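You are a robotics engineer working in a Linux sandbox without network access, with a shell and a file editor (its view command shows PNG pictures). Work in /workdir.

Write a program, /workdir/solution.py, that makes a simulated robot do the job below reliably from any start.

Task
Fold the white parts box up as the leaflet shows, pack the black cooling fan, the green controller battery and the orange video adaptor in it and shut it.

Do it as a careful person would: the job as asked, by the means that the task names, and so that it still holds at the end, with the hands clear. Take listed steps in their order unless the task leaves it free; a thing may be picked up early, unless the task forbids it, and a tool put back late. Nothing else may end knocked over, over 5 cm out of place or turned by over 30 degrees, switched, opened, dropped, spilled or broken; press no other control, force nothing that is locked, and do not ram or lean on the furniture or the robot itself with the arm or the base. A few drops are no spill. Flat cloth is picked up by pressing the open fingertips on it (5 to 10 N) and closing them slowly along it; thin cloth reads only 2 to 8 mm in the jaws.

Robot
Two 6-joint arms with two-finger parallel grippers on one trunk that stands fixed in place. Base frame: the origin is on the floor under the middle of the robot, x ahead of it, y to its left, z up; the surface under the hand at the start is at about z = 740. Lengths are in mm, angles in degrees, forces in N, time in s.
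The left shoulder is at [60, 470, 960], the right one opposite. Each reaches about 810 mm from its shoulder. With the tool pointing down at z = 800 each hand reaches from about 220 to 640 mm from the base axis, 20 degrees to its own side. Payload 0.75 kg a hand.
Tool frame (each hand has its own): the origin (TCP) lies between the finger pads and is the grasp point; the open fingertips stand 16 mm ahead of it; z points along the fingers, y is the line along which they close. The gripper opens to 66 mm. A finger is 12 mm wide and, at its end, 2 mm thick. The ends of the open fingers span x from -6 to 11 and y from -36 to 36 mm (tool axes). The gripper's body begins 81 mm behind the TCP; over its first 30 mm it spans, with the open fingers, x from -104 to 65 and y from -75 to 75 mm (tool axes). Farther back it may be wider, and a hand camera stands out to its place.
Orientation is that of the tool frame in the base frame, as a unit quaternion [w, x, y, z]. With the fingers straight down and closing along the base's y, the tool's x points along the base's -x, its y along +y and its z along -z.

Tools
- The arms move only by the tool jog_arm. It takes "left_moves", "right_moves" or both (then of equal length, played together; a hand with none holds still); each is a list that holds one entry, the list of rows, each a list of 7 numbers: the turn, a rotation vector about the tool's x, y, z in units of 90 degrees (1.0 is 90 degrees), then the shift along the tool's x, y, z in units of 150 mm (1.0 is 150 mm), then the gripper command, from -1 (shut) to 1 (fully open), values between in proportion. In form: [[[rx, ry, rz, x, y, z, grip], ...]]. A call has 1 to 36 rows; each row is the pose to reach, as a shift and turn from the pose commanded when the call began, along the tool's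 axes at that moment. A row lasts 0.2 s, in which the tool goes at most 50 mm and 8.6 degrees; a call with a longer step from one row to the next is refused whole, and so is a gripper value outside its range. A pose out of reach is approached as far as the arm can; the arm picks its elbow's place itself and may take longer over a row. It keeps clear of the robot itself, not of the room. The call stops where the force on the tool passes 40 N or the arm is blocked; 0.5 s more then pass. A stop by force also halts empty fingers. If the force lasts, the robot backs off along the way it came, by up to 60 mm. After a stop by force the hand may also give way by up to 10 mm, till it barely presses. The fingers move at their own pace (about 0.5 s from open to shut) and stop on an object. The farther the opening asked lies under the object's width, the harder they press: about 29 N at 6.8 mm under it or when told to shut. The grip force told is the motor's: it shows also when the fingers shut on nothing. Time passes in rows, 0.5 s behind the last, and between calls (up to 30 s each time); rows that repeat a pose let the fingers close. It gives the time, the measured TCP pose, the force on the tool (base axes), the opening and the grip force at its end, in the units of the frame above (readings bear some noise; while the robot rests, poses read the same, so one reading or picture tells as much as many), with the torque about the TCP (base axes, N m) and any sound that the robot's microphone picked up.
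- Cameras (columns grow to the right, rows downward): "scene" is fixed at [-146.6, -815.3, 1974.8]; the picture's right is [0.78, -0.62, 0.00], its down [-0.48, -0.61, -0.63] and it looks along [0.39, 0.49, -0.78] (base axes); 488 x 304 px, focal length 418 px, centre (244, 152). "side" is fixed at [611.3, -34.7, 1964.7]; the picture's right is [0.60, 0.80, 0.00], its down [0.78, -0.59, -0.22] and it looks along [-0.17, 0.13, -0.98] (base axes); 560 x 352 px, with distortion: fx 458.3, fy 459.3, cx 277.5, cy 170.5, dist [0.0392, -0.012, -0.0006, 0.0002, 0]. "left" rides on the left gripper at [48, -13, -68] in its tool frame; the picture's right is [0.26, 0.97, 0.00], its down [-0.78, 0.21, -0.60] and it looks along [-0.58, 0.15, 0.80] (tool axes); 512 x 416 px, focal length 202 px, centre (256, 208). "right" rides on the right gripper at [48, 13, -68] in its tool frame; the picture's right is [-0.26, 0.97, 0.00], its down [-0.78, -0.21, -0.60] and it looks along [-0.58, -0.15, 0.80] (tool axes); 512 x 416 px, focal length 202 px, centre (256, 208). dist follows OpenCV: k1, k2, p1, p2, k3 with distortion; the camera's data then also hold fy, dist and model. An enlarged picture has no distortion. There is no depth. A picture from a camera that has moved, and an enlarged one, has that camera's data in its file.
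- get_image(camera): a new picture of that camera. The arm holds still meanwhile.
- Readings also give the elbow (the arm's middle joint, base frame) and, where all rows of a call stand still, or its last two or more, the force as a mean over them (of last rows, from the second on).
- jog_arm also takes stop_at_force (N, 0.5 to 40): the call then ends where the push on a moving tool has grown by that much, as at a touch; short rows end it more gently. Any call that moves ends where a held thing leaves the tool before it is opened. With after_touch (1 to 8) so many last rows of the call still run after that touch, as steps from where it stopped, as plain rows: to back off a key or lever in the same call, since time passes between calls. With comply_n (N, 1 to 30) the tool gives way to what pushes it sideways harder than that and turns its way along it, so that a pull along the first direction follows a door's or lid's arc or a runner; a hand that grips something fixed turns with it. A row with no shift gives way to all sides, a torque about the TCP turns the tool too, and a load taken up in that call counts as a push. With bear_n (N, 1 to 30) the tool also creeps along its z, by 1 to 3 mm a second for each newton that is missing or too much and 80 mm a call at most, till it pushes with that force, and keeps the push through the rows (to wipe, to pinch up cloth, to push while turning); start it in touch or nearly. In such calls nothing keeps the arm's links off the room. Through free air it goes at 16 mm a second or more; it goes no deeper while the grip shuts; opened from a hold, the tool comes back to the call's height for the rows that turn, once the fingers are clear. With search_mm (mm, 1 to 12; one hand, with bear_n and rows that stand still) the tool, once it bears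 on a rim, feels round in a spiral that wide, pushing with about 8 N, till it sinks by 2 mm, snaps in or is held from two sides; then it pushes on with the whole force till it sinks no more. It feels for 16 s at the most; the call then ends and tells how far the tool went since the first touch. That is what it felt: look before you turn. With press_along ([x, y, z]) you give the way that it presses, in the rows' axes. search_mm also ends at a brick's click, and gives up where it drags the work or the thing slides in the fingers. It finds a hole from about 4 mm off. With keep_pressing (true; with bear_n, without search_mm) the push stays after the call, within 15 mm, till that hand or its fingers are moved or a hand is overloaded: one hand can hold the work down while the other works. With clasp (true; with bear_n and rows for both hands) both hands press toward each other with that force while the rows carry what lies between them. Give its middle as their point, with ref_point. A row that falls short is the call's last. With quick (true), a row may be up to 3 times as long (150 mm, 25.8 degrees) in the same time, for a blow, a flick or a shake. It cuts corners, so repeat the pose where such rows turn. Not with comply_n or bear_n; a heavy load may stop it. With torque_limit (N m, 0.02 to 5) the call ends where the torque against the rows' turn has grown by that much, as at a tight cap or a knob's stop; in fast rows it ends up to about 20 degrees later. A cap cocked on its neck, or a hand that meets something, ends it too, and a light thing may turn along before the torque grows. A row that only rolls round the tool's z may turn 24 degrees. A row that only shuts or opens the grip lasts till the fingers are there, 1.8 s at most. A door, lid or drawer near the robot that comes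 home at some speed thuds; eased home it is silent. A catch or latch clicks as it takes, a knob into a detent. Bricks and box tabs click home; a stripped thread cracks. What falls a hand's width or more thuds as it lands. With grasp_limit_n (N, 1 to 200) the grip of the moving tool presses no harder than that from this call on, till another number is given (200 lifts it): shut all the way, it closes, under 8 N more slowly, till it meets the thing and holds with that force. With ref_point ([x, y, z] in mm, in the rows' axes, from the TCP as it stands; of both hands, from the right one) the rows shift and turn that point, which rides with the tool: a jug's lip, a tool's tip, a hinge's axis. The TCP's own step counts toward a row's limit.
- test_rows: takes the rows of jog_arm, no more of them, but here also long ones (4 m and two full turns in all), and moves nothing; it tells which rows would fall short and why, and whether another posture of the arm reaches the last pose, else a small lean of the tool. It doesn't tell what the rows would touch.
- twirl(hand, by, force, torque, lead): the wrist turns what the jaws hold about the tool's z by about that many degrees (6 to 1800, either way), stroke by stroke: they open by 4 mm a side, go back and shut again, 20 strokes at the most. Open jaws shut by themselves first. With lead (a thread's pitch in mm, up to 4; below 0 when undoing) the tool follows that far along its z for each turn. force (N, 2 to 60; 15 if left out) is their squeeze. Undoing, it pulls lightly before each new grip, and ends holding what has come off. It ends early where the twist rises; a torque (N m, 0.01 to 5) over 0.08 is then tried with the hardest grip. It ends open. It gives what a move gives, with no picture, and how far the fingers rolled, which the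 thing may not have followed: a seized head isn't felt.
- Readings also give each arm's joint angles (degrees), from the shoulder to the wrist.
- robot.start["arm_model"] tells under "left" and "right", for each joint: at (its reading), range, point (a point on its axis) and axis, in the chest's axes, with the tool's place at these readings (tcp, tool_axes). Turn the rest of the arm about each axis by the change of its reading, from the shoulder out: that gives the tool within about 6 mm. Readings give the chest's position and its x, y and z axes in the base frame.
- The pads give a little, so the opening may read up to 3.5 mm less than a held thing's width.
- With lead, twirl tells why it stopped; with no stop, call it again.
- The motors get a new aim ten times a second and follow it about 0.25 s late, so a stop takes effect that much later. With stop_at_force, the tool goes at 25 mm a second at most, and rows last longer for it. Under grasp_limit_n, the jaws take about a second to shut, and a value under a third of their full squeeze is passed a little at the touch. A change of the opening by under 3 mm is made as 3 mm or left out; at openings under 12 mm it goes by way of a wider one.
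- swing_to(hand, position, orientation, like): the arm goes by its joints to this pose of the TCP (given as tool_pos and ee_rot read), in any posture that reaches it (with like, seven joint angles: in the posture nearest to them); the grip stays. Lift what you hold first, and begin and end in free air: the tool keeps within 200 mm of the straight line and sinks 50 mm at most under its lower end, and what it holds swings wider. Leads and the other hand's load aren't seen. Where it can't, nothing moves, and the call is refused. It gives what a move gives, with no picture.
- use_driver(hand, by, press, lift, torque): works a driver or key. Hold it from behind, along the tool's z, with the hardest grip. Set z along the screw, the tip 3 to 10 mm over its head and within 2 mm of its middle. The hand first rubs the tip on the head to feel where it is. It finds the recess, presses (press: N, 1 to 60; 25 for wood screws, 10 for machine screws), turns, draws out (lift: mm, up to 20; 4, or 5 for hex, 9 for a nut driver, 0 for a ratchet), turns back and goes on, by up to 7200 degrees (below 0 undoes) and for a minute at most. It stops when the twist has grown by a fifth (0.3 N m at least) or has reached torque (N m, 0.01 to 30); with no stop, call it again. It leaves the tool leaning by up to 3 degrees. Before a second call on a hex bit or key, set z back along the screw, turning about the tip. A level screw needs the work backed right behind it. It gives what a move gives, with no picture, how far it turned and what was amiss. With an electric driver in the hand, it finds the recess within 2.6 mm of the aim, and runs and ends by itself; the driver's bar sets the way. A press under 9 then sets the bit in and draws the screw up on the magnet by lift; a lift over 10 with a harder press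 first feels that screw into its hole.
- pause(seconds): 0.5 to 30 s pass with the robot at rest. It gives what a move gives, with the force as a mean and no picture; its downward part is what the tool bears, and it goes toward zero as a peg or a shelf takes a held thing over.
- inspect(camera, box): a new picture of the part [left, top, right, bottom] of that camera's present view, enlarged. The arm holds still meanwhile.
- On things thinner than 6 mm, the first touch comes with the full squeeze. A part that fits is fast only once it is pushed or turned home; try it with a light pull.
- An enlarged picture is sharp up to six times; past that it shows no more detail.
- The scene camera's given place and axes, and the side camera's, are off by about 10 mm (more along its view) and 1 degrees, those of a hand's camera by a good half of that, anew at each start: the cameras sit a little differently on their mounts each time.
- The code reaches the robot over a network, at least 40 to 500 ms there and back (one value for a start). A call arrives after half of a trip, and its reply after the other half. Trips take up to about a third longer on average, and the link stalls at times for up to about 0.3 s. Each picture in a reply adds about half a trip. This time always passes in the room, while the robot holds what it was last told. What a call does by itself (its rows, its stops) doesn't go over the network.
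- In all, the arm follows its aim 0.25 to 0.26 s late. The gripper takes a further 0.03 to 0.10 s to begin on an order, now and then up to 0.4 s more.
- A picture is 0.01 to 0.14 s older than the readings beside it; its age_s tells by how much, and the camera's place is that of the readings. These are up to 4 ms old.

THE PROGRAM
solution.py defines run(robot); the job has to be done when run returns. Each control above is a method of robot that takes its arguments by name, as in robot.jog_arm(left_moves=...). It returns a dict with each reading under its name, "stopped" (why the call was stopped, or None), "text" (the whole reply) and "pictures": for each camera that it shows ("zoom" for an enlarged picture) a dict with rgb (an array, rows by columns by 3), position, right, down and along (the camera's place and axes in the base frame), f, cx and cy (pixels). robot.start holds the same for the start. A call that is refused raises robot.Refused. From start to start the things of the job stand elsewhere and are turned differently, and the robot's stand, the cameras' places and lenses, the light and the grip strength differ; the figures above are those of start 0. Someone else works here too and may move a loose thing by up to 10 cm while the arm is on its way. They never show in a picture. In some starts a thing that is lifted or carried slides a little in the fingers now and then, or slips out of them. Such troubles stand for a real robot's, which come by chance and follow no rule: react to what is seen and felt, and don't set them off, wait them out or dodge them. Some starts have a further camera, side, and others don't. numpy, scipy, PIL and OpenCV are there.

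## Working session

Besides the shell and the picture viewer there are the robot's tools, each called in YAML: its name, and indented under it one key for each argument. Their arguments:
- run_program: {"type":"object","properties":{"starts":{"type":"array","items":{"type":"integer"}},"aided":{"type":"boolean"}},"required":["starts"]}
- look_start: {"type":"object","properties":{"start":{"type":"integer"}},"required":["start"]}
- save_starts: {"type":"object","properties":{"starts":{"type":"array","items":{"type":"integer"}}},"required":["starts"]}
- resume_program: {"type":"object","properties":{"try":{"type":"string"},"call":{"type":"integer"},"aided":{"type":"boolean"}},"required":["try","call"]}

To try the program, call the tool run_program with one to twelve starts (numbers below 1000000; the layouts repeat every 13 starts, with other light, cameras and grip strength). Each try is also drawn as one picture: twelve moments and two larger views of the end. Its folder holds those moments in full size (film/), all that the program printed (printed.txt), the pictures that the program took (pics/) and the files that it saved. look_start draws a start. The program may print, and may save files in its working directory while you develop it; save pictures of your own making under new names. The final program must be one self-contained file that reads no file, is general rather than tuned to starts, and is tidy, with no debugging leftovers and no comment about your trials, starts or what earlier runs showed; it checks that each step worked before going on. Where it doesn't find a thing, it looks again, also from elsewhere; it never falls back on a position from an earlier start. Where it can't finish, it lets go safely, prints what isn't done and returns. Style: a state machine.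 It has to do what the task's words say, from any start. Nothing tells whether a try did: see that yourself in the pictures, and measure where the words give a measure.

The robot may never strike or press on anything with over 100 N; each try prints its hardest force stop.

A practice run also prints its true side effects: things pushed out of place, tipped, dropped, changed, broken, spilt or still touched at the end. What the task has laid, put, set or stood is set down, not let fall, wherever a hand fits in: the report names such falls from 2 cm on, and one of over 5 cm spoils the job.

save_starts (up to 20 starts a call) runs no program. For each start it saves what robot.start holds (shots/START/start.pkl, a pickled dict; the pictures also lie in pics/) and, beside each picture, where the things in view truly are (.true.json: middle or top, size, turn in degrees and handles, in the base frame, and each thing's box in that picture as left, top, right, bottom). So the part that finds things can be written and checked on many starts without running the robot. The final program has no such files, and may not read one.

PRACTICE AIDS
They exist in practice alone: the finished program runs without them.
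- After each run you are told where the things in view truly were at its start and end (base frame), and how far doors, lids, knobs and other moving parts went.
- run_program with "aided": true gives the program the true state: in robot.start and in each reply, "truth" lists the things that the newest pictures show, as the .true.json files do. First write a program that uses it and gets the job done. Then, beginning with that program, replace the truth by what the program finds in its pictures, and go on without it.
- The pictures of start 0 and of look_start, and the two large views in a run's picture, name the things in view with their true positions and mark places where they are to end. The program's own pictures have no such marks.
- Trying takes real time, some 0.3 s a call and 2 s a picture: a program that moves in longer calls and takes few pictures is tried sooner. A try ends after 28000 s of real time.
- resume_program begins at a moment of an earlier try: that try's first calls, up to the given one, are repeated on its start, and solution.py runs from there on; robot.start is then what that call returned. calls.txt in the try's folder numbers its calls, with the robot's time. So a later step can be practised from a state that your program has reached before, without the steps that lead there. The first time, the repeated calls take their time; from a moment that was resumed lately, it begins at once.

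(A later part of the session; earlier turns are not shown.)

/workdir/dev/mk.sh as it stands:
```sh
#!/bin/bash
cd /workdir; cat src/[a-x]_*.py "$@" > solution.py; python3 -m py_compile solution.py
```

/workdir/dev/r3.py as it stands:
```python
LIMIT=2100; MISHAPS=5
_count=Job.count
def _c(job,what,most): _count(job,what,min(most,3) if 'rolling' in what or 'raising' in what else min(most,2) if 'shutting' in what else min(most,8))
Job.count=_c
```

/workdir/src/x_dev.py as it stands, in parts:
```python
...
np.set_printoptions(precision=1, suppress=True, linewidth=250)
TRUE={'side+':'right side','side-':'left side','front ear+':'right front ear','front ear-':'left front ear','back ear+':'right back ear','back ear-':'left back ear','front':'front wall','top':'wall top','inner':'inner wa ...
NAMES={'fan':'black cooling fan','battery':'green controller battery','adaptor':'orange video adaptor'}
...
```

```bash
cd /workdir; awk '/STATE fold_lid_flaps/{f=1} f' runs/097_start1/log.txt | grep -v -E "STATE|hov|items|level|nudged|drawn|left the tool|closed|planned|A inside|taken|carried|down:|cranked|folded" | sed -e 's/  */ /g; s/\[ /[/g; s/, 74[012]\]/]/; s/front ear/fe/g; s/back ear/be/g; s/| [lr] e.*w6[56].*//' | cut -c1-130 | grep -v -E "^[0-9]+s see.*(wing|flap)" | head -70
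```

```text
1210s #464 --- wing- left 1 at 0: [379, 1] -10 
1234s #473 released: [380, 3] -11 
1245s #477 --- wing- left 1 at 32: [380, 3] -11 
1270s #484 released: [391, 6] -12 wing-=70 
1288s #490 --- wing- left 1 at 70: [391, 6] -12 
1306s #497 released: [395, 5] -13 wing-=83 
1311s #499 --- slide left pinch [-87.3 0. 25.9] to [390. 0. 5.]: [395, 5] -13 
1333s see #506 n397 0.88 d[2.7 0.3] -0.1 side-=89-1 
1339s #508 --- wing+ left 1 at 1: [387, 5] 5 
 !! #516 left hand out of reach: row 1 (row 1: the arm can't take that pose from this posture; short by 0.0 mm and 4.0 degrees) F[
1360s #517 released: [381, 3] 7 wing+=38 | l e[-14.2 -1.2 -66.3] F[1 0 -1] w46.6 g0.0
1368s #521 --- wing+ left 1 at 38: [379, 3] 8 
1385s #528 released: [372, 2] 8 wing+=58 
1401s #534 --- wing+ left 1 at 57: [372, 2] 8 
1419s #541 released: [370, 4] 9 wing+=70 wing-=80 
1430s #545 --- wing+ left 1 at 70: [370, 4] 9 
1450s #552 released: [368, 7] 9 wing+=70 
1460s #556 --- wing+ left 1 at 70: [368, 7] 9 
1484s #563 released: [359, 6] 11 wing+=91 
1494s #567 --- slide right pinch [-87.2 0. 25.9] to [435. 0. 5.]: [359, 6] 11 
1525s see #575 n568 0.87 d[1.6 1.1] -0.7 side-=89-0 
1535s #578 --- wing- left 1 at 74: [432, 6] 6 
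1553s #585 released: [434, 6] 5 wing-=90 
1563s #589 --- flap left 1 at 1: [434, 6] 5 
1585s #596 released: [433, -15] 5 flap=34 
1612s #602 --- flap left 1 at 36: [433, -15] 5 
1629s #609 released: [433, -31] 5 flap=44 
1640s #613 --- flap left 1 at 43: [433, -31] 5 
1657s #620 released: [433, -35] 5 flap=64 
1663s #622 --- slide right pinch [-87.1 0. 25.9] to [390. -30. 0.]: [433, -35] 5 
1691s see #630 n494 0.87 d[1.7 1.8] 0.2 side-=89-0 
1691s #630 --- raise (-1, 1) -1: [387, -26] 0 
1709s #636 held: [388, -25] 0 | r e[-1.8 1. -0.6] F[-1 -2 19] w0.0 g21.4
1722s #640 lifted: [388, -24] 1 top=77 back=17 | l e[0.3 2.6 -1.7] F[-6 9 0] w29.5 g0.0 || e[-1.6 1.4 -0.7] F[-3 -2 19]
1730s see #643 n322 0.78 d[0.7 0.5] -0.8 back=17-2 
1744s #646 up: [388, -24] 1 lid=33 flap=61 | l e[2.7 2.1 -1. ] F[-7 7 4] w49.7 g0.1 || e[-1.4 1.5 -0.7] F[-2 0 18]
1765s see #652 n380 0.75 d[2.3 1.3] 0.3 back=31-0 lid=14+0 
1782s #656 --- carry battery right lean 0 skew 0 lift 58 to [361.1 1.2]: [388, -25] 0 be+=82 back=31
1802s #664 --- carry adaptor right lean 10 skew 0 lift 58 to [422.1 1.3]: [388, -25] 0 
1818s #672 --- carry fan right lean 0 skew 0 lift 58 to [383.2 -57.8]: [388, -25] 0 
1836s #682 --- shut: [388, -25] 0 
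1854s #688 over: [388, -24] 0 be+=90 back=91 lid=66 | l e[3.1 2.1 1. ] F[-6 9 5] w49.7 g0.2
1862s #694 flap: [389, -26] 1 flap=71 | r e[2.2 -1.1 -0.4] F[1 -4 0] w50.0 g0.4
1868s #699 flap: [390, -27] 0 lid=63 flap=86 | r e[2.1 -2.4 -0.8] F[-2 -7 -1] w49.7 g0.1
1872s #703 flap: [390, -28] 0 flap=102 | r e[0.6 0.6 0.5] F[-2 -8 0] w49.9 g0.0
1875s #705 pinned: [390, -28] 0 back=88 lid=73 flap=108 | r e[-1.8 3.5 0. ] F[3 -1 9] w49.7 g0.0
1878s #706 entered: [390, -28] 0 back=90 flap=110 | l e[6.1 1. 11.1] F[-11 18 17] w50.6 g2.8 || e[-1.5 2.8 -0.2] F[4 -1 11]
1881s #708 down 176 58.3: [387, -38] 1 be-=89 back=86 lid=85 flap=91 | l e[1. -4.4 5.3] F[-5 5 6] w49.5 g0.0
1883s #709 down 178 56.8: [387, -38] 1 lid=87 | l e[0.9 -4.4 6.1] F[-4 4 6] w49.5 g0.1
1884s #710 down 180 55.1: [387, -38] 1 | l e[1. -4.4 6.6] F[-4 4 7] w49.5 g0.0
1885s #711 down 182 52.6: [387, -38] 0 lid=91 flap=88 | l e[0.9 -4.6 6.4] F[-5 5 7] w49.5 g0.0
1886s #712 down 184 50.9: [387, -38] 0 | l e[1.1 -5. 6.9] F[-1 2 7] w49.7 g0.3
1888s #713 down 186 48.9: [387, -38] 0 side+=90 lid=94 flap=85 | l e[1.2 -5.1 7.2] F[-2 3 7] w49.7 g0.5
```

```bash
cd /workdir; sed -i 's/^LIMIT=2100; MISHAPS=5/LIMIT=2150; MISHAPS=3/' dev/r3.py; dev/mk.sh dev/r3.py; cp -r src old/src_098
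```

```text
(no output)
```

run_program:
  starts: [0,2,3,4,5,6,7,8,9,10,11,12]
  aided: true

```text
start 0: the program ran to its end; ended at 1540 s after 592 calls; force stops 0; side effects: none; picture: runs/098_start0/film.png
truly, at the start (base frame, mm): white parts box middle [420.0, 224.0, 741.0], turned 10.0 degrees; black cooling fan middle [400.0, -43.0, 748.0], turned 25.0 degrees; white parts box inside top [420.0, 226.0, 743.0], turned 10.0 degrees; green controller battery middle [548.0, 32.0, 748.0], turned -80.0 degrees; orange video adaptor middle [495.0, -71.0, 748.0], turned 175.0 degrees; white parts box left side middle [312.0, 206.0, 741.0], turned to 0.0 degrees (shut 90.0, open 0.0); white parts box left back ear middle [296.0, 303.0, 741.0], turned to 0.0 degrees (shut 90.0, open 0.0); white parts box back wall middle [403.0, 322.0, 741.0], turned to -0.0 degrees (shut 90.0, open 0.0); white parts box left front ear middle [330.0, 106.0, 741.0], turned to -0.0 degrees (shut 90.0, open 0.0); white parts box front wall middle [437.0, 126.0, 741.0], turned to -0.0 degrees (shut 90.0, open 0.0); white parts box wall top middle [441.0, 101.0, 741.0], turned to -0.0 degrees (shut 90.0, open 0.0); white parts box inner wall middle [445.0, 76.0, 741.0], turned to 0.0 degrees (shut 90.0, open 0.0); white parts box right side middle [528.0, 242.0, 741.0], turned to 0.0 degrees (shut 90.0, open 0.0); white parts box left lid wing middle [289.0, 401.0, 741.0], turned to 0.0 degrees (shut 90.0, open 0.0); white parts box lid middle [387.0, 415.0, 741.0], turned to 0.0 degrees (shut 90.0, open 0.0); white parts box right back ear middle [511.0, 340.0, 741.0], turned to 0.0 degrees (shut 90.0, open 0.0)
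truly, at the end (base frame, mm): white parts box middle [343.0, -17.0, 741.0], turned -4.0 degrees; black cooling fan middle [332.0, -45.0, 751.0], turned -4.0 degrees; white parts box inside top [343.0, -15.0, 743.0], turned -4.0 degrees; green controller battery middle [312.0, 17.0, 751.0], turned -94.0 degrees; orange video adaptor middle [375.0, 8.0, 751.0], turned -94.0 degrees; red test plug middle [445.0, -312.0, 745.0], turned 90.0 degrees; green test plug middle [415.0, -288.0, 745.0], turned 90.0 degrees; yellow test plug middle [475.0, -304.0, 745.0], turned 90.0 degrees; white test plug middle [505.0, -296.0, 745.0], turned 90.0 degrees; black test plug middle [535.0, -288.0, 745.0], turned 90.0 degrees; blue test plug middle [565.0, -312.0, 745.0], turned 90.0 degrees; orange test plug middle [595.0, -304.0, 745.0], turned 90.0 degrees
truly, parts that move: white parts box left side turns from 90 (shut) to 0 (open) degrees: 0 at the start, 0 to 144.4 on the way, 89.4 at the end; white parts box left back ear turns from 90 (shut) to 0 (open) degrees: 0 at the start, -22.9 to 137.8 on the way, 89.6 at the end; white parts box back wall turns from 90 (shut) to 0 (open) degrees: -0 at the start, -0.6 to 90.6 on the way, 87.3 at the end; white parts box left front ear turns from 90 (shut) to 0 (open) degrees: -0 at the start, -22.9 to 132.2 on the way, 89.6 at the end; white parts box front wall turns from 90 (shut) to 0 (open) degrees: -0 at the start, -0.3 to 93.4 on the way, 89.6 at the end; white parts box wall top turns from 90 (shut) to 0 (open) degrees: -0 at the start, -0.1 to 78.7 on the way, 74.5 at the end; white parts box inner wall turns from 90 (shut) to 0 (open) degrees: 0 at the start, -0.1 to 148.8 on the way, 104.3 at the end; white parts box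 right side turns from 90 (shut) to 0 (open) degrees: 0 at the start, 0 to 147.3 on the way, 89.4 at the end

start 2: the program ran to its end; ended at 1774 s after 694 calls; force stops 0; side effects: none; picture: runs/098_start2/film.png
truly, at the start (base frame, mm): white parts box middle [539.0, 210.0, 741.0], turned 177.0 degrees; black cooling fan middle [321.0, 30.0, 748.0], turned 1.0 degrees; white parts box inside top [539.0, 208.0, 743.0], turned 177.0 degrees; green controller battery middle [417.0, -127.0, 748.0], turned 180.0 degrees; orange video adaptor middle [530.0, -217.0, 748.0], turned 173.0 degrees; white parts box right back ear middle [425.0, 116.0, 741.0], turned to 0.0 degrees (shut 90.0, open 0.0); white parts box right side middle [430.0, 215.0, 741.0], turned to 0.0 degrees (shut 90.0, open 0.0); white parts box right lid wing middle [431.0, 18.0, 741.0], turned to 0.0 degrees (shut 90.0, open 0.0); white parts box right front ear middle [435.0, 316.0, 741.0], turned to -0.0 degrees (shut 90.0, open 0.0); green test plug middle [415.0, -338.0, 745.0], turned 90.0 degrees; white parts box back wall middle [534.0, 110.0, 741.0], turned to -0.0 degrees (shut 90.0, open 0.0); white parts box lid flap middle [526.0, -73.0, 741.0], turned to 0.0 degrees (shut 90.0, open 0.0); red test plug middle [445.0, -362.0, 745.0], turned 90.0 degrees; white parts box lid middle [530.0, 16.0, 741.0], turned to 0.0 degrees (shut 90.0, open 0.0); yellow test plug middle [475.0, -354.0, 745.0], turned 90.0 degrees; white test plug middle [505.0, -346.0, 745.0], turned 90.0 degrees
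truly, at the end (base frame, mm): white parts box middle [322.0, -4.0, 741.0], turned 1.0 degrees; black cooling fan middle [312.0, -32.0, 751.0], turned 1.0 degrees; white parts box inside top [322.0, -2.0, 743.0], turned 1.0 degrees; green controller battery middle [289.0, 28.0, 751.0], turned -90.0 degrees; orange video adaptor middle [350.0, 24.0, 751.0], turned -89.0 degrees; red test plug middle [445.0, -362.0, 745.0], turned 90.0 degrees; green test plug middle [415.0, -338.0, 745.0], turned 90.0 degrees; yellow test plug middle [475.0, -354.0, 745.0], turned 90.0 degrees; white test plug middle [505.0, -346.0, 745.0], turned 90.0 degrees; black test plug middle [535.0, -338.0, 745.0], turned 90.0 degrees; blue test plug middle [565.0, -362.0, 745.0], turned 90.0 degrees; orange test plug middle [595.0, -354.0, 745.0], turned 90.0 degrees
truly, parts that move: white parts box right back ear turns from 90 (shut) to 0 (open) degrees: 0 at the start, -19.2 to 143.8 on the way, 89.6 at the end; white parts box right side turns from 90 (shut) to 0 (open) degrees: 0 at the start, 0 to 144.9 on the way, 89.5 at the end; white parts box right lid wing turns from 90 (shut) to 0 (open) degrees: 0 at the start, 0 to 156.8 on the way, 88.4 at the end; white parts box right front ear turns from 90 (shut) to 0 (open) degrees: -0 at the start, -18.8 to 133.4 on the way, 89.6 at the end; white parts box back wall turns from 90 (shut) to 0 (open) degrees: -0 at the start, -0.6 to 90.6 on the way, 87.3 at the end; white parts box lid flap turns from 90 (shut) to 0 (open) degrees: 0 at the start, -0.1 to 109.6 on the way, 85 at the end; white parts box lid turns from 90 (shut) to 0 (open) degrees: 0 at the start, -0.9 to 94.6 on the way, 94.6 at the end; white parts box front wall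 turns from 90 (shut) to 0 (open) degrees: -0 at the start, -0.3 to 97.9 on the way, 89.5 at the end

start 3: the program ran to its end; ended at 1735 s after 574 calls; force stops 1, the hardest at 40 N; side effects: none; picture: runs/098_start3/film.png
truly, at the start (base frame, mm): white parts box middle [308.0, 171.0, 741.0], turned -13.0 degrees; black cooling fan middle [280.0, -77.0, 748.0], turned -96.0 degrees; white parts box inside top [309.0, 173.0, 743.0], turned -13.0 degrees; green controller battery middle [512.0, -174.0, 748.0], turned -41.0 degrees; orange video adaptor middle [547.0, 8.0, 748.0], turned 144.0 degrees; white parts box right back ear middle [437.0, 243.0, 741.0], turned to 0.0 degrees (shut 90.0, open 0.0); white parts box right lid wing middle [449.0, 340.0, 741.0], turned to 0.0 degrees (shut 90.0, open 0.0); white parts box right side middle [415.0, 146.0, 741.0], turned to 0.0 degrees (shut 90.0, open 0.0); white parts box back wall middle [331.0, 268.0, 741.0], turned to -0.0 degrees (shut 90.0, open 0.0); white parts box lid middle [352.0, 359.0, 741.0], turned to 0.0 degrees (shut 90.0, open 0.0); white parts box lid flap middle [372.0, 447.0, 741.0], turned to 0.0 degrees (shut 90.0, open 0.0); white parts box inner wall middle [274.0, 24.0, 741.0], turned to 0.0 degrees (shut 90.0, open 0.0); white parts box right front ear middle [392.0, 47.0, 741.0], turned to -0.0 degrees (shut 90.0, open 0.0); white parts box wall top middle [280.0, 49.0, 741.0], turned to -0.0 degrees (shut 90.0, open 0.0); white parts box front wall middle [286.0, 74.0, 741.0], turned to -0.0 degrees (shut 90.0, open 0.0); leaflet middle [746.0, 180.0, 873.0], turned -85.0 degrees
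truly, at the end (base frame, mm): white parts box middle [435.0, 173.0, 741.0], turned -68.0 degrees; black cooling fan middle [424.0, -252.0, 748.0], turned -90.0 degrees; white parts box inside top [437.0, 173.0, 743.0], turned -68.0 degrees; green controller battery middle [512.0, -174.0, 748.0], turned -41.0 degrees; orange video adaptor middle [334.0, -245.0, 748.0], turned 90.0 degrees; red test plug middle [445.0, -362.0, 745.0], turned 90.0 degrees; green test plug middle [415.0, -338.0, 745.0], turned 90.0 degrees; yellow test plug middle [475.0, -354.0, 745.0], turned 90.0 degrees; white test plug middle [505.0, -346.0, 745.0], turned 90.0 degrees; white parts box left side middle [403.0, 256.0, 764.0], turned to 83.4 degrees (shut 90.0, open 0.0); black test plug middle [535.0, -338.0, 745.0], turned 90.0 degrees; white parts box left back ear middle [484.0, 261.0, 767.0], turned to 80.7 degrees (shut 90.0, open 0.0); blue test plug middle [565.0, -362.0, 745.0], turned 90.0 degrees; white parts box left front ear middle [341.0, 201.0, 767.0], turned to 82.7 degrees (shut 90.0, open 0.0); orange test plug middle [595.0, -354.0, 745.0], turned 90.0 degrees; white parts box left lid wing middle [581.0, 337.0, 742.0], turned to 0.4 degrees (shut 90.0, open 0.0)
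truly, parts that move: white parts box right back ear turns from 90 (shut) to 0 (open) degrees: 0 at the start, -13.9 to 139.9 on the way, 79.5 at the end; white parts box right lid wing turns from 90 (shut) to 0 (open) degrees: 0 at the start, 0 to 1.1 on the way, 1.1 at the end; white parts box right side turns from 90 (shut) to 0 (open) degrees: 0 at the start, 0 to 142 on the way, 83.4 at the end; white parts box back wall turns from 90 (shut) to 0 (open) degrees: -0 at the start, -1.5 to 2.3 on the way, 0.2 at the end; white parts box lid turns from 90 (shut) to 0 (open) degrees: 0 at the start, -0.5 to 0.3 on the way, 0 at the end; white parts box lid flap turns from 90 (shut) to 0 (open) degrees: 0 at the start, 0 to 0.1 on the way, 0.1 at the end; white parts box inner wall turns from 90 (shut) to 0 (open) degrees: 0 at the start, 0 to 144.1 on the way, 74.2 at the end; white parts box right front ear turns from 90 (shut) to 0 (open) degrees: -0 at the start, -13.7 to 141 on the way, 82.7 at the end
Not done: stopped while rolling the inner wall in: dev stop

start 4: the program ran to its end; ended at 1444 s after 431 calls; force stops 2, the hardest at 40 N; side effects: none; picture: runs/098_start4/film.png
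truly, at the start (base frame, mm): white parts box middle [379.0, 241.0, 741.0], turned 158.0 degrees; black cooling fan middle [487.0, -197.0, 748.0], turned -34.0 degrees; white parts box inside top [378.0, 239.0, 743.0], turned 158.0 degrees; green controller battery middle [595.0, -99.0, 748.0], turned -70.0 degrees; orange video adaptor middle [350.0, -213.0, 748.0], turned 66.0 degrees; white parts box back wall middle [341.0, 149.0, 741.0], turned to -0.0 degrees (shut 90.0, open 0.0); white parts box lid flap middle [271.0, -21.0, 741.0], turned to 0.0 degrees (shut 90.0, open 0.0); white parts box left back ear middle [442.0, 108.0, 741.0], turned to 0.0 degrees (shut 90.0, open 0.0); white parts box left side middle [480.0, 199.0, 741.0], turned to 0.0 degrees (shut 90.0, open 0.0); white parts box right back ear middle [241.0, 191.0, 741.0], turned to 0.0 degrees (shut 90.0, open 0.0); white parts box right side middle [278.0, 283.0, 741.0], turned to 0.0 degrees (shut 90.0, open 0.0); white parts box lid middle [305.0, 62.0, 741.0], turned to 0.0 degrees (shut 90.0, open 0.0); white parts box left lid wing middle [396.0, 22.0, 741.0], turned to 0.0 degrees (shut 90.0, open 0.0); white parts box front wall middle [417.0, 333.0, 741.0], turned to -0.0 degrees (shut 90.0, open 0.0); white parts box left front ear middle [519.0, 293.0, 741.0], turned to -0.0 degrees (shut 90.0, open 0.0); white parts box wall top middle [427.0, 356.0, 741.0], turned to -0.0 degrees (shut 90.0, open 0.0)
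truly, at the end (base frame, mm): white parts box middle [431.0, 232.0, 741.0], turned -73.0 degrees; black cooling fan middle [487.0, -197.0, 748.0], turned -34.0 degrees; white parts box inside top [433.0, 232.0, 743.0], turned -73.0 degrees; green controller battery middle [307.0, -286.0, 748.0], turned -92.0 degrees; orange video adaptor middle [350.0, -213.0, 748.0], turned 66.0 degrees; green test plug middle [415.0, -388.0, 745.0], turned 90.0 degrees; red test plug middle [445.0, -412.0, 745.0], turned 90.0 degrees; white parts box left side middle [406.0, 316.0, 764.0], turned to 85.6 degrees (shut 90.0, open 0.0); yellow test plug middle [475.0, -404.0, 745.0], turned 90.0 degrees; white parts box left front ear middle [341.0, 267.0, 766.0], turned to 84.4 degrees (shut 90.0, open 0.0); white parts box left back ear middle [486.0, 314.0, 766.0], turned to 82.1 degrees (shut 90.0, open 0.0); white test plug middle [505.0, -396.0, 745.0], turned 90.0 degrees; black test plug middle [535.0, -388.0, 745.0], turned 90.0 degrees; white parts box inner wall middle [354.0, 208.0, 790.0], turned to 75.7 degrees (shut 90.0, open 0.0); white parts box wall top middle [333.0, 202.0, 782.0], turned to 35.5 degrees (shut 90.0, open 0.0); blue test plug middle [565.0, -412.0, 745.0], turned 90.0 degrees
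truly, parts that move: white parts box back wall turns from 90 (shut) to 0 (open) degrees: -0 at the start, -1.3 to 3 on the way, 0.3 at the end; white parts box lid flap turns from 90 (shut) to 0 (open) degrees: 0 at the start, 0 to 0.1 on the way, 0.1 at the end; white parts box left back ear turns from 90 (shut) to 0 (open) degrees: 0 at the start, -31 to 147.2 on the way, 82.1 at the end; white parts box left side turns from 90 (shut) to 0 (open) degrees: 0 at the start, 0 to 147.5 on the way, 85.6 at the end; white parts box right back ear turns from 90 (shut) to 0 (open) degrees: 0 at the start, -8.8 to 144.3 on the way, 79.9 at the end; white parts box right side turns from 90 (shut) to 0 (open) degrees: 0 at the start, -0.1 to 140.3 on the way, 82.8 at the end; white parts box lid turns from 90 (shut) to 0 (open) degrees: 0 at the start, -0.4 to 0.4 on the way, -0.4 at the end; white parts box left lid wing turns from 90 (shut) to 0 (open) degrees: 0 at the start, 0 to 0.5 on the way, 0.5 at the end
Not done: stopped while rolling the inner wall in: dev stop

start 5: the program ran to its end; ended at 1527 s after 614 calls; force stops 2, the hardest at 40 N; side effects: none; picture: runs/098_start5/film.png
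truly, at the start (base frame, mm): white parts box middle [320.0, 124.0, 741.0], turned -9.0 degrees; black cooling fan middle [499.0, -278.0, 748.0], turned 163.0 degrees; white parts box inside top [321.0, 126.0, 743.0], turned -9.0 degrees; green controller battery middle [363.0, -153.0, 748.0], turned 65.0 degrees; orange video adaptor middle [566.0, -124.0, 748.0], turned -4.0 degrees; white parts box right side middle [428.0, 108.0, 741.0], turned to 0.0 degrees (shut 90.0, open 0.0); white parts box right back ear middle [443.0, 206.0, 741.0], turned to 0.0 degrees (shut 90.0, open 0.0); white parts box back wall middle [335.0, 223.0, 741.0], turned to -0.0 degrees (shut 90.0, open 0.0); white parts box right front ear middle [413.0, 8.0, 741.0], turned to -0.0 degrees (shut 90.0, open 0.0); white parts box front wall middle [306.0, 26.0, 741.0], turned to -0.0 degrees (shut 90.0, open 0.0); green test plug middle [415.0, -388.0, 745.0], turned 90.0 degrees; white parts box wall top middle [302.0, 1.0, 741.0], turned to -0.0 degrees (shut 90.0, open 0.0); white parts box right lid wing middle [447.0, 304.0, 741.0], turned to 0.0 degrees (shut 90.0, open 0.0); white parts box left side middle [212.0, 141.0, 741.0], turned to 0.0 degrees (shut 90.0, open 0.0); white parts box lid middle [349.0, 316.0, 741.0], turned to 0.0 degrees (shut 90.0, open 0.0); white parts box inner wall middle [298.0, -24.0, 741.0], turned to 0.0 degrees (shut 90.0, open 0.0)
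truly, at the end (base frame, mm): white parts box middle [377.0, 32.0, 742.0], turned -7.0 degrees; black cooling fan middle [499.0, -278.0, 748.0], turned 163.0 degrees; white parts box inside top [377.0, 34.0, 743.0], turned -7.0 degrees; green controller battery middle [363.0, -153.0, 748.0], turned 65.0 degrees; orange video adaptor middle [566.0, -124.0, 748.0], turned -4.0 degrees; green test plug middle [415.0, -388.0, 745.0], turned 90.0 degrees; red test plug middle [445.0, -412.0, 745.0], turned 90.0 degrees; yellow test plug middle [475.0, -404.0, 745.0], turned 90.0 degrees; white test plug middle [505.0, -396.0, 745.0], turned 90.0 degrees; white parts box lid flap middle [412.0, 313.0, 742.0], turned to 0.3 degrees (shut 90.0, open 0.0); black test plug middle [535.0, -388.0, 745.0], turned 90.0 degrees; blue test plug middle [565.0, -412.0, 745.0], turned 90.0 degrees; white parts box left lid wing middle [303.0, 239.0, 742.0], turned to 0.3 degrees (shut 90.0, open 0.0); orange test plug middle [595.0, -404.0, 745.0], turned 90.0 degrees; white parts box lid middle [401.0, 224.0, 741.0], turned to 0.0 degrees (shut 90.0, open 0.0)
truly, parts that move: white parts box right side turns from 90 (shut) to 0 (open) degrees: 0 at the start, 0 to 146.3 on the way, 85.9 at the end; white parts box right back ear turns from 90 (shut) to 0 (open) degrees: 0 at the start, -27.9 to 147.5 on the way, 82.5 at the end; white parts box back wall turns from 90 (shut) to 0 (open) degrees: -0 at the start, -1.1 to 4.5 on the way, -0 at the end; white parts box right front ear turns from 90 (shut) to 0 (open) degrees: -0 at the start, -27.9 to 144.5 on the way, 84.3 at the end; white parts box front wall turns from 90 (shut) to 0 (open) degrees: -0 at the start, -0.3 to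 93.7 on the way, 52.6 at the end; white parts box wall top turns from 90 (shut) to 0 (open) degrees: -0 at the start, -0.4 to 63.8 on the way, 34.5 at the end; white parts box right lid wing turns from 90 (shut) to 0 (open) degrees: 0 at the start, 0 to 1.4 on the way, 1.1 at the end; white parts box left side turns from 90 (shut) to 0 (open) degrees: 0 at the start, 0 to 140.4 on the way, 84.4 at the end
Not done: stopped while rolling the inner wall in: rolling the wall in did not work in 3 tries

start 6: the program ran to its end; ended at 1847 s after 681 calls; force stops 3, the hardest at 40 N; side effects: none; picture: runs/098_start6/film.png
truly, at the start (base frame, mm): white parts box middle [438.0, 322.0, 741.0], turned 6.0 degrees; black cooling fan middle [612.0, 115.0, 748.0], turned 32.0 degrees; white parts box inside top [437.0, 323.0, 743.0], turned 6.0 degrees; green controller battery middle [503.0, 26.0, 748.0], turned -79.0 degrees; orange video adaptor middle [541.0, -106.0, 748.0], turned -148.0 degrees; white parts box back wall middle [428.0, 420.0, 741.0], turned to 0.0 degrees (shut 90.0, open 0.0); white parts box left side middle [329.0, 311.0, 741.0], turned to 0.0 degrees (shut 90.0, open 0.0); white parts box front wall middle [447.0, 223.0, 741.0], turned to -0.0 degrees (shut 90.0, open 0.0); white parts box right side middle [546.0, 332.0, 741.0], turned to 0.0 degrees (shut 90.0, open 0.0); white parts box wall top middle [450.0, 197.0, 741.0], turned to 0.0 degrees (shut 90.0, open 0.0); white parts box left back ear middle [320.0, 409.0, 741.0], turned to 0.0 degrees (shut 90.0, open 0.0); white parts box left front ear middle [339.0, 210.0, 741.0], turned to -0.0 degrees (shut 90.0, open 0.0); white parts box right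 back ear middle [536.0, 430.0, 741.0], turned to 0.0 degrees (shut 90.0, open 0.0); white parts box inner wall middle [452.0, 172.0, 741.0], turned to 0.0 degrees (shut 90.0, open 0.0); white parts box right front ear middle [556.0, 231.0, 741.0], turned to -0.0 degrees (shut 90.0, open 0.0); green test plug middle [415.0, -238.0, 745.0], turned 90.0 degrees
truly, at the end (base frame, mm): white parts box middle [420.0, 106.0, 742.0], turned -75.0 degrees; black cooling fan middle [284.0, -327.0, 748.0], turned -59.0 degrees; white parts box inside top [422.0, 106.0, 743.0], turned -75.0 degrees; green controller battery middle [330.0, -247.0, 748.0], turned -101.0 degrees; orange video adaptor middle [541.0, -106.0, 748.0], turned -148.0 degrees; red test plug middle [445.0, -262.0, 745.0], turned 90.0 degrees; green test plug middle [415.0, -238.0, 745.0], turned 90.0 degrees; yellow test plug middle [475.0, -254.0, 745.0], turned 90.0 degrees; white parts box left side middle [397.0, 192.0, 764.0], turned to 83.2 degrees (shut 90.0, open 0.0); white test plug middle [505.0, -246.0, 745.0], turned 90.0 degrees
truly, parts that move: white parts box back wall turns from 90 (shut) to 0 (open) degrees: 0 at the start, -1.4 to 3.3 on the way, 0 at the end; white parts box left side turns from 90 (shut) to 0 (open) degrees: 0 at the start, 0 to 141.9 on the way, 83.2 at the end; white parts box front wall turns from 90 (shut) to 0 (open) degrees: -0 at the start, -0.3 to 97.5 on the way, 54.7 at the end; white parts box right side turns from 90 (shut) to 0 (open) degrees: 0 at the start, 0 to 147.3 on the way, 86.7 at the end; white parts box wall top turns from 90 (shut) to 0 (open) degrees: 0 at the start, -0.3 to 63.9 on the way, 35.7 at the end; white parts box left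 back ear turns from 90 (shut) to 0 (open) degrees: 0 at the start, -15.9 to 139 on the way, 79.3 at the end; white parts box left front ear turns from 90 (shut) to 0 (open) degrees: -0 at the start, -15.9 to 132.8 on the way, 82.7 at the end; white parts box right back ear turns from 90 (shut) to 0 (open) degrees: 0 at the start, -29.4 to 143 on the way, 81.4 at the end
Not done: stopped while rolling the inner wall in: rolling the wall in did not work in 3 tries

start 7: the program ran to its end; ended at 2062 s after 725 calls; force stops 1, the hardest at 40 N; side effects: none; picture: runs/098_start7/film.png
truly, at the start (base frame, mm): white parts box middle [442.0, 172.0, 741.0], turned -20.0 degrees; black cooling fan middle [515.0, -194.0, 748.0], turned -61.0 degrees; white parts box inside top [442.0, 173.0, 743.0], turned -20.0 degrees; green controller battery middle [436.0, -111.0, 748.0], turned 60.0 degrees; orange video adaptor middle [602.0, -276.0, 748.0], turned 136.0 degrees; white parts box left front ear middle [304.0, 113.0, 741.0], turned to -0.0 degrees (shut 90.0, open 0.0); white parts box left side middle [339.0, 209.0, 741.0], turned to 0.0 degrees (shut 90.0, open 0.0); white parts box front wall middle [408.0, 78.0, 741.0], turned to -0.0 degrees (shut 90.0, open 0.0); white parts box wall top middle [399.0, 54.0, 741.0], turned to 0.0 degrees (shut 90.0, open 0.0); white parts box inner wall middle [390.0, 30.0, 741.0], turned to 0.0 degrees (shut 90.0, open 0.0); green test plug middle [415.0, -388.0, 745.0], turned 90.0 degrees; white parts box left back ear middle [373.0, 302.0, 741.0], turned to 0.0 degrees (shut 90.0, open 0.0); white parts box right front ear middle [509.0, 39.0, 741.0], turned to -0.0 degrees (shut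 90.0, open 0.0); white parts box back wall middle [476.0, 265.0, 741.0], turned to -0.0 degrees (shut 90.0, open 0.0); red test plug middle [445.0, -412.0, 745.0], turned 90.0 degrees; white parts box right side middle [544.0, 134.0, 741.0], turned to 0.0 degrees (shut 90.0, open 0.0)
truly, at the end (base frame, mm): white parts box middle [406.0, -21.0, 741.0], turned -1.0 degrees; black cooling fan middle [398.0, -49.0, 751.0], turned -90.0 degrees; white parts box inside top [406.0, -19.0, 743.0], turned -1.0 degrees; green controller battery middle [376.0, 10.0, 751.0], turned 89.0 degrees; orange video adaptor middle [438.0, 3.0, 751.0], turned -90.0 degrees; green test plug middle [415.0, -388.0, 745.0], turned 90.0 degrees; red test plug middle [445.0, -412.0, 745.0], turned 90.0 degrees; yellow test plug middle [475.0, -404.0, 745.0], turned 90.0 degrees; white test plug middle [505.0, -396.0, 745.0], turned 90.0 degrees; white parts box lid flap middle [409.0, 229.0, 829.0], turned to 75.1 degrees (shut 90.0, open 0.0); black test plug middle [535.0, -388.0, 745.0], turned 90.0 degrees; blue test plug middle [565.0, -412.0, 745.0], turned 90.0 degrees; orange test plug middle [595.0, -404.0, 745.0], turned 90.0 degrees; white parts box left lid wing middle [324.0, 162.0, 802.0], turned to 82.1 degrees (shut 90.0, open 0.0); white parts box lid middle [409.0, 164.0, 785.0], turned to -2.7 degrees (shut 90.0, open 0.0)
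truly, parts that move: white parts box left front ear turns from 90 (shut) to 0 (open) degrees: -0 at the start, -27.9 to 132.6 on the way, 78.8 at the end; white parts box left side turns from 90 (shut) to 0 (open) degrees: 0 at the start, 0 to 146.7 on the way, 82.9 at the end; white parts box front wall turns from 90 (shut) to 0 (open) degrees: -0 at the start, -0.3 to 100.1 on the way, 42 at the end; white parts box wall top turns from 90 (shut) to 0 (open) degrees: 0 at the start, -0.1 to 62.2 on the way, 34.1 at the end; white parts box inner wall turns from 90 (shut) to 0 (open) degrees: 0 at the start, -0.1 to 142.9 on the way, 81.4 at the end; white parts box left back ear turns from 90 (shut) to 0 (open) degrees: 0 at the start, -27.9 to 146 on the way, 82.9 at the end; white parts box right front ear turns from 90 (shut) to 0 (open) degrees: -0 at the start, -28 to 144.3 on the way, 82.9 at the end; white parts box back wall turns from 90 (shut) to 0 (open) degrees: -0 at the start, -1.4 to 90.3 on the way, 23.8 at the end

start 8: the program ran to its end; ended at 1662 s after 575 calls; force stops 2, the hardest at 40 N; side effects: none; picture: runs/098_start8/film.png
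truly, at the start (base frame, mm): white parts box middle [325.0, 141.0, 741.0], turned -12.0 degrees; black cooling fan middle [436.0, -206.0, 748.0], turned -54.0 degrees; white parts box inside top [326.0, 143.0, 743.0], turned -12.0 degrees; green controller battery middle [543.0, -187.0, 748.0], turned 55.0 degrees; orange video adaptor middle [508.0, -40.0, 748.0], turned 64.0 degrees; white parts box front wall middle [306.0, 44.0, 741.0], turned to -0.0 degrees (shut 90.0, open 0.0); white parts box wall top middle [300.0, 18.0, 741.0], turned to -0.0 degrees (shut 90.0, open 0.0); white parts box right side middle [432.0, 119.0, 741.0], turned to 0.0 degrees (shut 90.0, open 0.0); white parts box left side middle [218.0, 163.0, 741.0], turned to 0.0 degrees (shut 90.0, open 0.0); white parts box back wall middle [345.0, 238.0, 741.0], turned to -0.0 degrees (shut 90.0, open 0.0); white parts box inner wall middle [295.0, -7.0, 741.0], turned to 0.0 degrees (shut 90.0, open 0.0); white parts box right front ear middle [412.0, 19.0, 741.0], turned to -0.0 degrees (shut 90.0, open 0.0); white parts box left front ear middle [198.0, 63.0, 741.0], turned to -0.0 degrees (shut 90.0, open 0.0); green test plug middle [415.0, -338.0, 745.0], turned 90.0 degrees; white parts box right back ear middle [452.0, 216.0, 741.0], turned to 0.0 degrees (shut 90.0, open 0.0); white parts box left back ear middle [238.0, 259.0, 741.0], turned to 0.0 degrees (shut 90.0, open 0.0)
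truly, at the end (base frame, mm): white parts box middle [501.0, 268.0, 742.0], turned -84.0 degrees; black cooling fan middle [436.0, -206.0, 748.0], turned -54.0 degrees; white parts box inside top [503.0, 268.0, 743.0], turned -84.0 degrees; green controller battery middle [543.0, -187.0, 748.0], turned 55.0 degrees; orange video adaptor middle [508.0, -40.0, 748.0], turned 64.0 degrees; white parts box left front ear middle [415.0, 325.0, 771.0], turned to 77.2 degrees (shut 90.0, open 0.0); red test plug middle [445.0, -362.0, 745.0], turned 90.0 degrees; green test plug middle [415.0, -338.0, 745.0], turned 90.0 degrees; white parts box left side middle [491.0, 360.0, 763.0], turned to 73.6 degrees (shut 90.0, open 0.0); yellow test plug middle [475.0, -354.0, 745.0], turned 90.0 degrees; white parts box inner wall middle [417.0, 259.0, 794.0], turned to 64.5 degrees (shut 90.0, open 0.0); white parts box wall top middle [398.0, 256.0, 781.0], turned to 35.3 degrees (shut 90.0, open 0.0); white test plug middle [505.0, -346.0, 745.0], turned 90.0 degrees; white parts box front wall middle [411.0, 258.0, 760.0], turned to 52.6 degrees (shut 90.0, open 0.0); black test plug middle [535.0, -338.0, 745.0], turned 90.0 degrees; white parts box left back ear middle [571.0, 344.0, 770.0], turned to 80.0 degrees (shut 90.0, open 0.0)
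truly, parts that move: white parts box front wall turns from 90 (shut) to 0 (open) degrees: -0 at the start, -0.3 to 96 on the way, 52.6 at the end; white parts box wall top turns from 90 (shut) to 0 (open) degrees: -0 at the start, -0.5 to 64.8 on the way, 35.3 at the end; white parts box right side turns from 90 (shut) to 0 (open) degrees: 0 at the start, 0 to 149.6 on the way, 78.3 at the end; white parts box left side turns from 90 (shut) to 0 (open) degrees: 0 at the start, 0 to 139.1 on the way, 73.6 at the end; white parts box back wall turns from 90 (shut) to 0 (open) degrees: -0 at the start, -1.1 to 2.7 on the way, 2.1 at the end; white parts box inner wall turns from 90 (shut) to 0 (open) degrees: 0 at the start, 0 to 144.5 on the way, 64.5 at the end; white parts box right front ear turns from 90 (shut) to 0 (open) degrees: -0 at the start, -39.6 to 137.6 on the way, 78.6 at the end; white parts box left front ear turns from 90 (shut) to 0 (open) degrees: -0 at the start, -6.5 to 129.5 on the way, 77.2 at the end
Not done: stopped while rolling the inner wall in: dev stop

start 9: the program ran to its end; ended at 1661 s after 562 calls; force stops 3, the hardest at 40 N; side effects: none; picture: runs/098_start9/film.png
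truly, at the start (base frame, mm): white parts box middle [515.0, 177.0, 741.0], turned 166.0 degrees; black cooling fan middle [688.0, -180.0, 748.0], turned -96.0 degrees; white parts box inside top [515.0, 175.0, 743.0], turned 166.0 degrees; green controller battery middle [473.0, -189.0, 748.0], turned 159.0 degrees; orange video adaptor middle [593.0, -197.0, 748.0], turned 52.0 degrees; white parts box right back ear middle [386.0, 107.0, 741.0], turned to 0.0 degrees (shut 90.0, open 0.0); white parts box right side middle [409.0, 203.0, 741.0], turned to 0.0 degrees (shut 90.0, open 0.0); white parts box right lid wing middle [372.0, 10.0, 741.0], turned to 0.0 degrees (shut 90.0, open 0.0); white parts box back wall middle [492.0, 81.0, 741.0], turned to -0.0 degrees (shut 90.0, open 0.0); white parts box lid middle [469.0, -11.0, 741.0], turned to 0.0 degrees (shut 90.0, open 0.0); white parts box right front ear middle [434.0, 302.0, 741.0], turned to -0.0 degrees (shut 90.0, open 0.0); white parts box lid flap middle [448.0, -98.0, 741.0], turned to 0.0 degrees (shut 90.0, open 0.0); white parts box front wall middle [539.0, 274.0, 741.0], turned to -0.0 degrees (shut 90.0, open 0.0); white parts box left back ear middle [598.0, 55.0, 741.0], turned to 0.0 degrees (shut 90.0, open 0.0); white parts box wall top middle [545.0, 299.0, 741.0], turned to -0.0 degrees (shut 90.0, open 0.0); white parts box left lid wing middle [565.0, -37.0, 741.0], turned to 0.0 degrees (shut 90.0, open 0.0)
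truly, at the end (base frame, mm): white parts box middle [486.0, 182.0, 742.0], turned -63.0 degrees; black cooling fan middle [332.0, -253.0, 748.0], turned -90.0 degrees; white parts box inside top [487.0, 183.0, 743.0], turned -63.0 degrees; green controller battery middle [502.0, -215.0, 748.0], turned 125.0 degrees; orange video adaptor middle [593.0, -197.0, 748.0], turned 52.0 degrees; green test plug middle [465.0, -388.0, 745.0], turned 90.0 degrees; red test plug middle [495.0, -412.0, 745.0], turned 90.0 degrees; yellow test plug middle [525.0, -404.0, 745.0], turned 90.0 degrees; white test plug middle [555.0, -396.0, 745.0], turned 90.0 degrees; white parts box left side middle [446.0, 261.0, 764.0], turned to 87.3 degrees (shut 90.0, open 0.0); black test plug middle [585.0, -388.0, 745.0], turned 90.0 degrees; white parts box left back ear middle [526.0, 272.0, 765.0], turned to 82.0 degrees (shut 90.0, open 0.0); white parts box left front ear middle [392.0, 201.0, 765.0], turned to 85.3 degrees (shut 90.0, open 0.0); blue test plug middle [615.0, -412.0, 745.0], turned 90.0 degrees; white parts box left lid wing middle [616.0, 359.0, 742.0], turned to 0.5 degrees (shut 90.0, open 0.0); orange test plug middle [645.0, -404.0, 745.0], turned 90.0 degrees
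truly, parts that move: white parts box right back ear turns from 90 (shut) to 0 (open) degrees: 0 at the start, -13.8 to 141.8 on the way, 78.2 at the end; white parts box right side turns from 90 (shut) to 0 (open) degrees: 0 at the start, 0 to 142.7 on the way, 84.1 at the end; white parts box right lid wing turns from 90 (shut) to 0 (open) degrees: 0 at the start, 0 to 1.2 on the way, 1.2 at the end; white parts box back wall turns from 90 (shut) to 0 (open) degrees: -0 at the start, -1.2 to 2.7 on the way, -0 at the end; white parts box lid turns from 90 (shut) to 0 (open) degrees: 0 at the start, -0.3 to 0.4 on the way, -0.3 at the end; white parts box right front ear turns from 90 (shut) to 0 (open) degrees: -0 at the start, -13.5 to 129.3 on the way, 83 at the end; white parts box lid flap turns from 90 (shut) to 0 (open) degrees: 0 at the start, 0 to 0.2 on the way, 0.2 at the end; white parts box front wall turns from 90 (shut) to 0 (open) degrees: -0 at the start, -1.2 to 96.4 on the way, 53 at the end
Not done: stopped while rolling the inner wall in: dev stop

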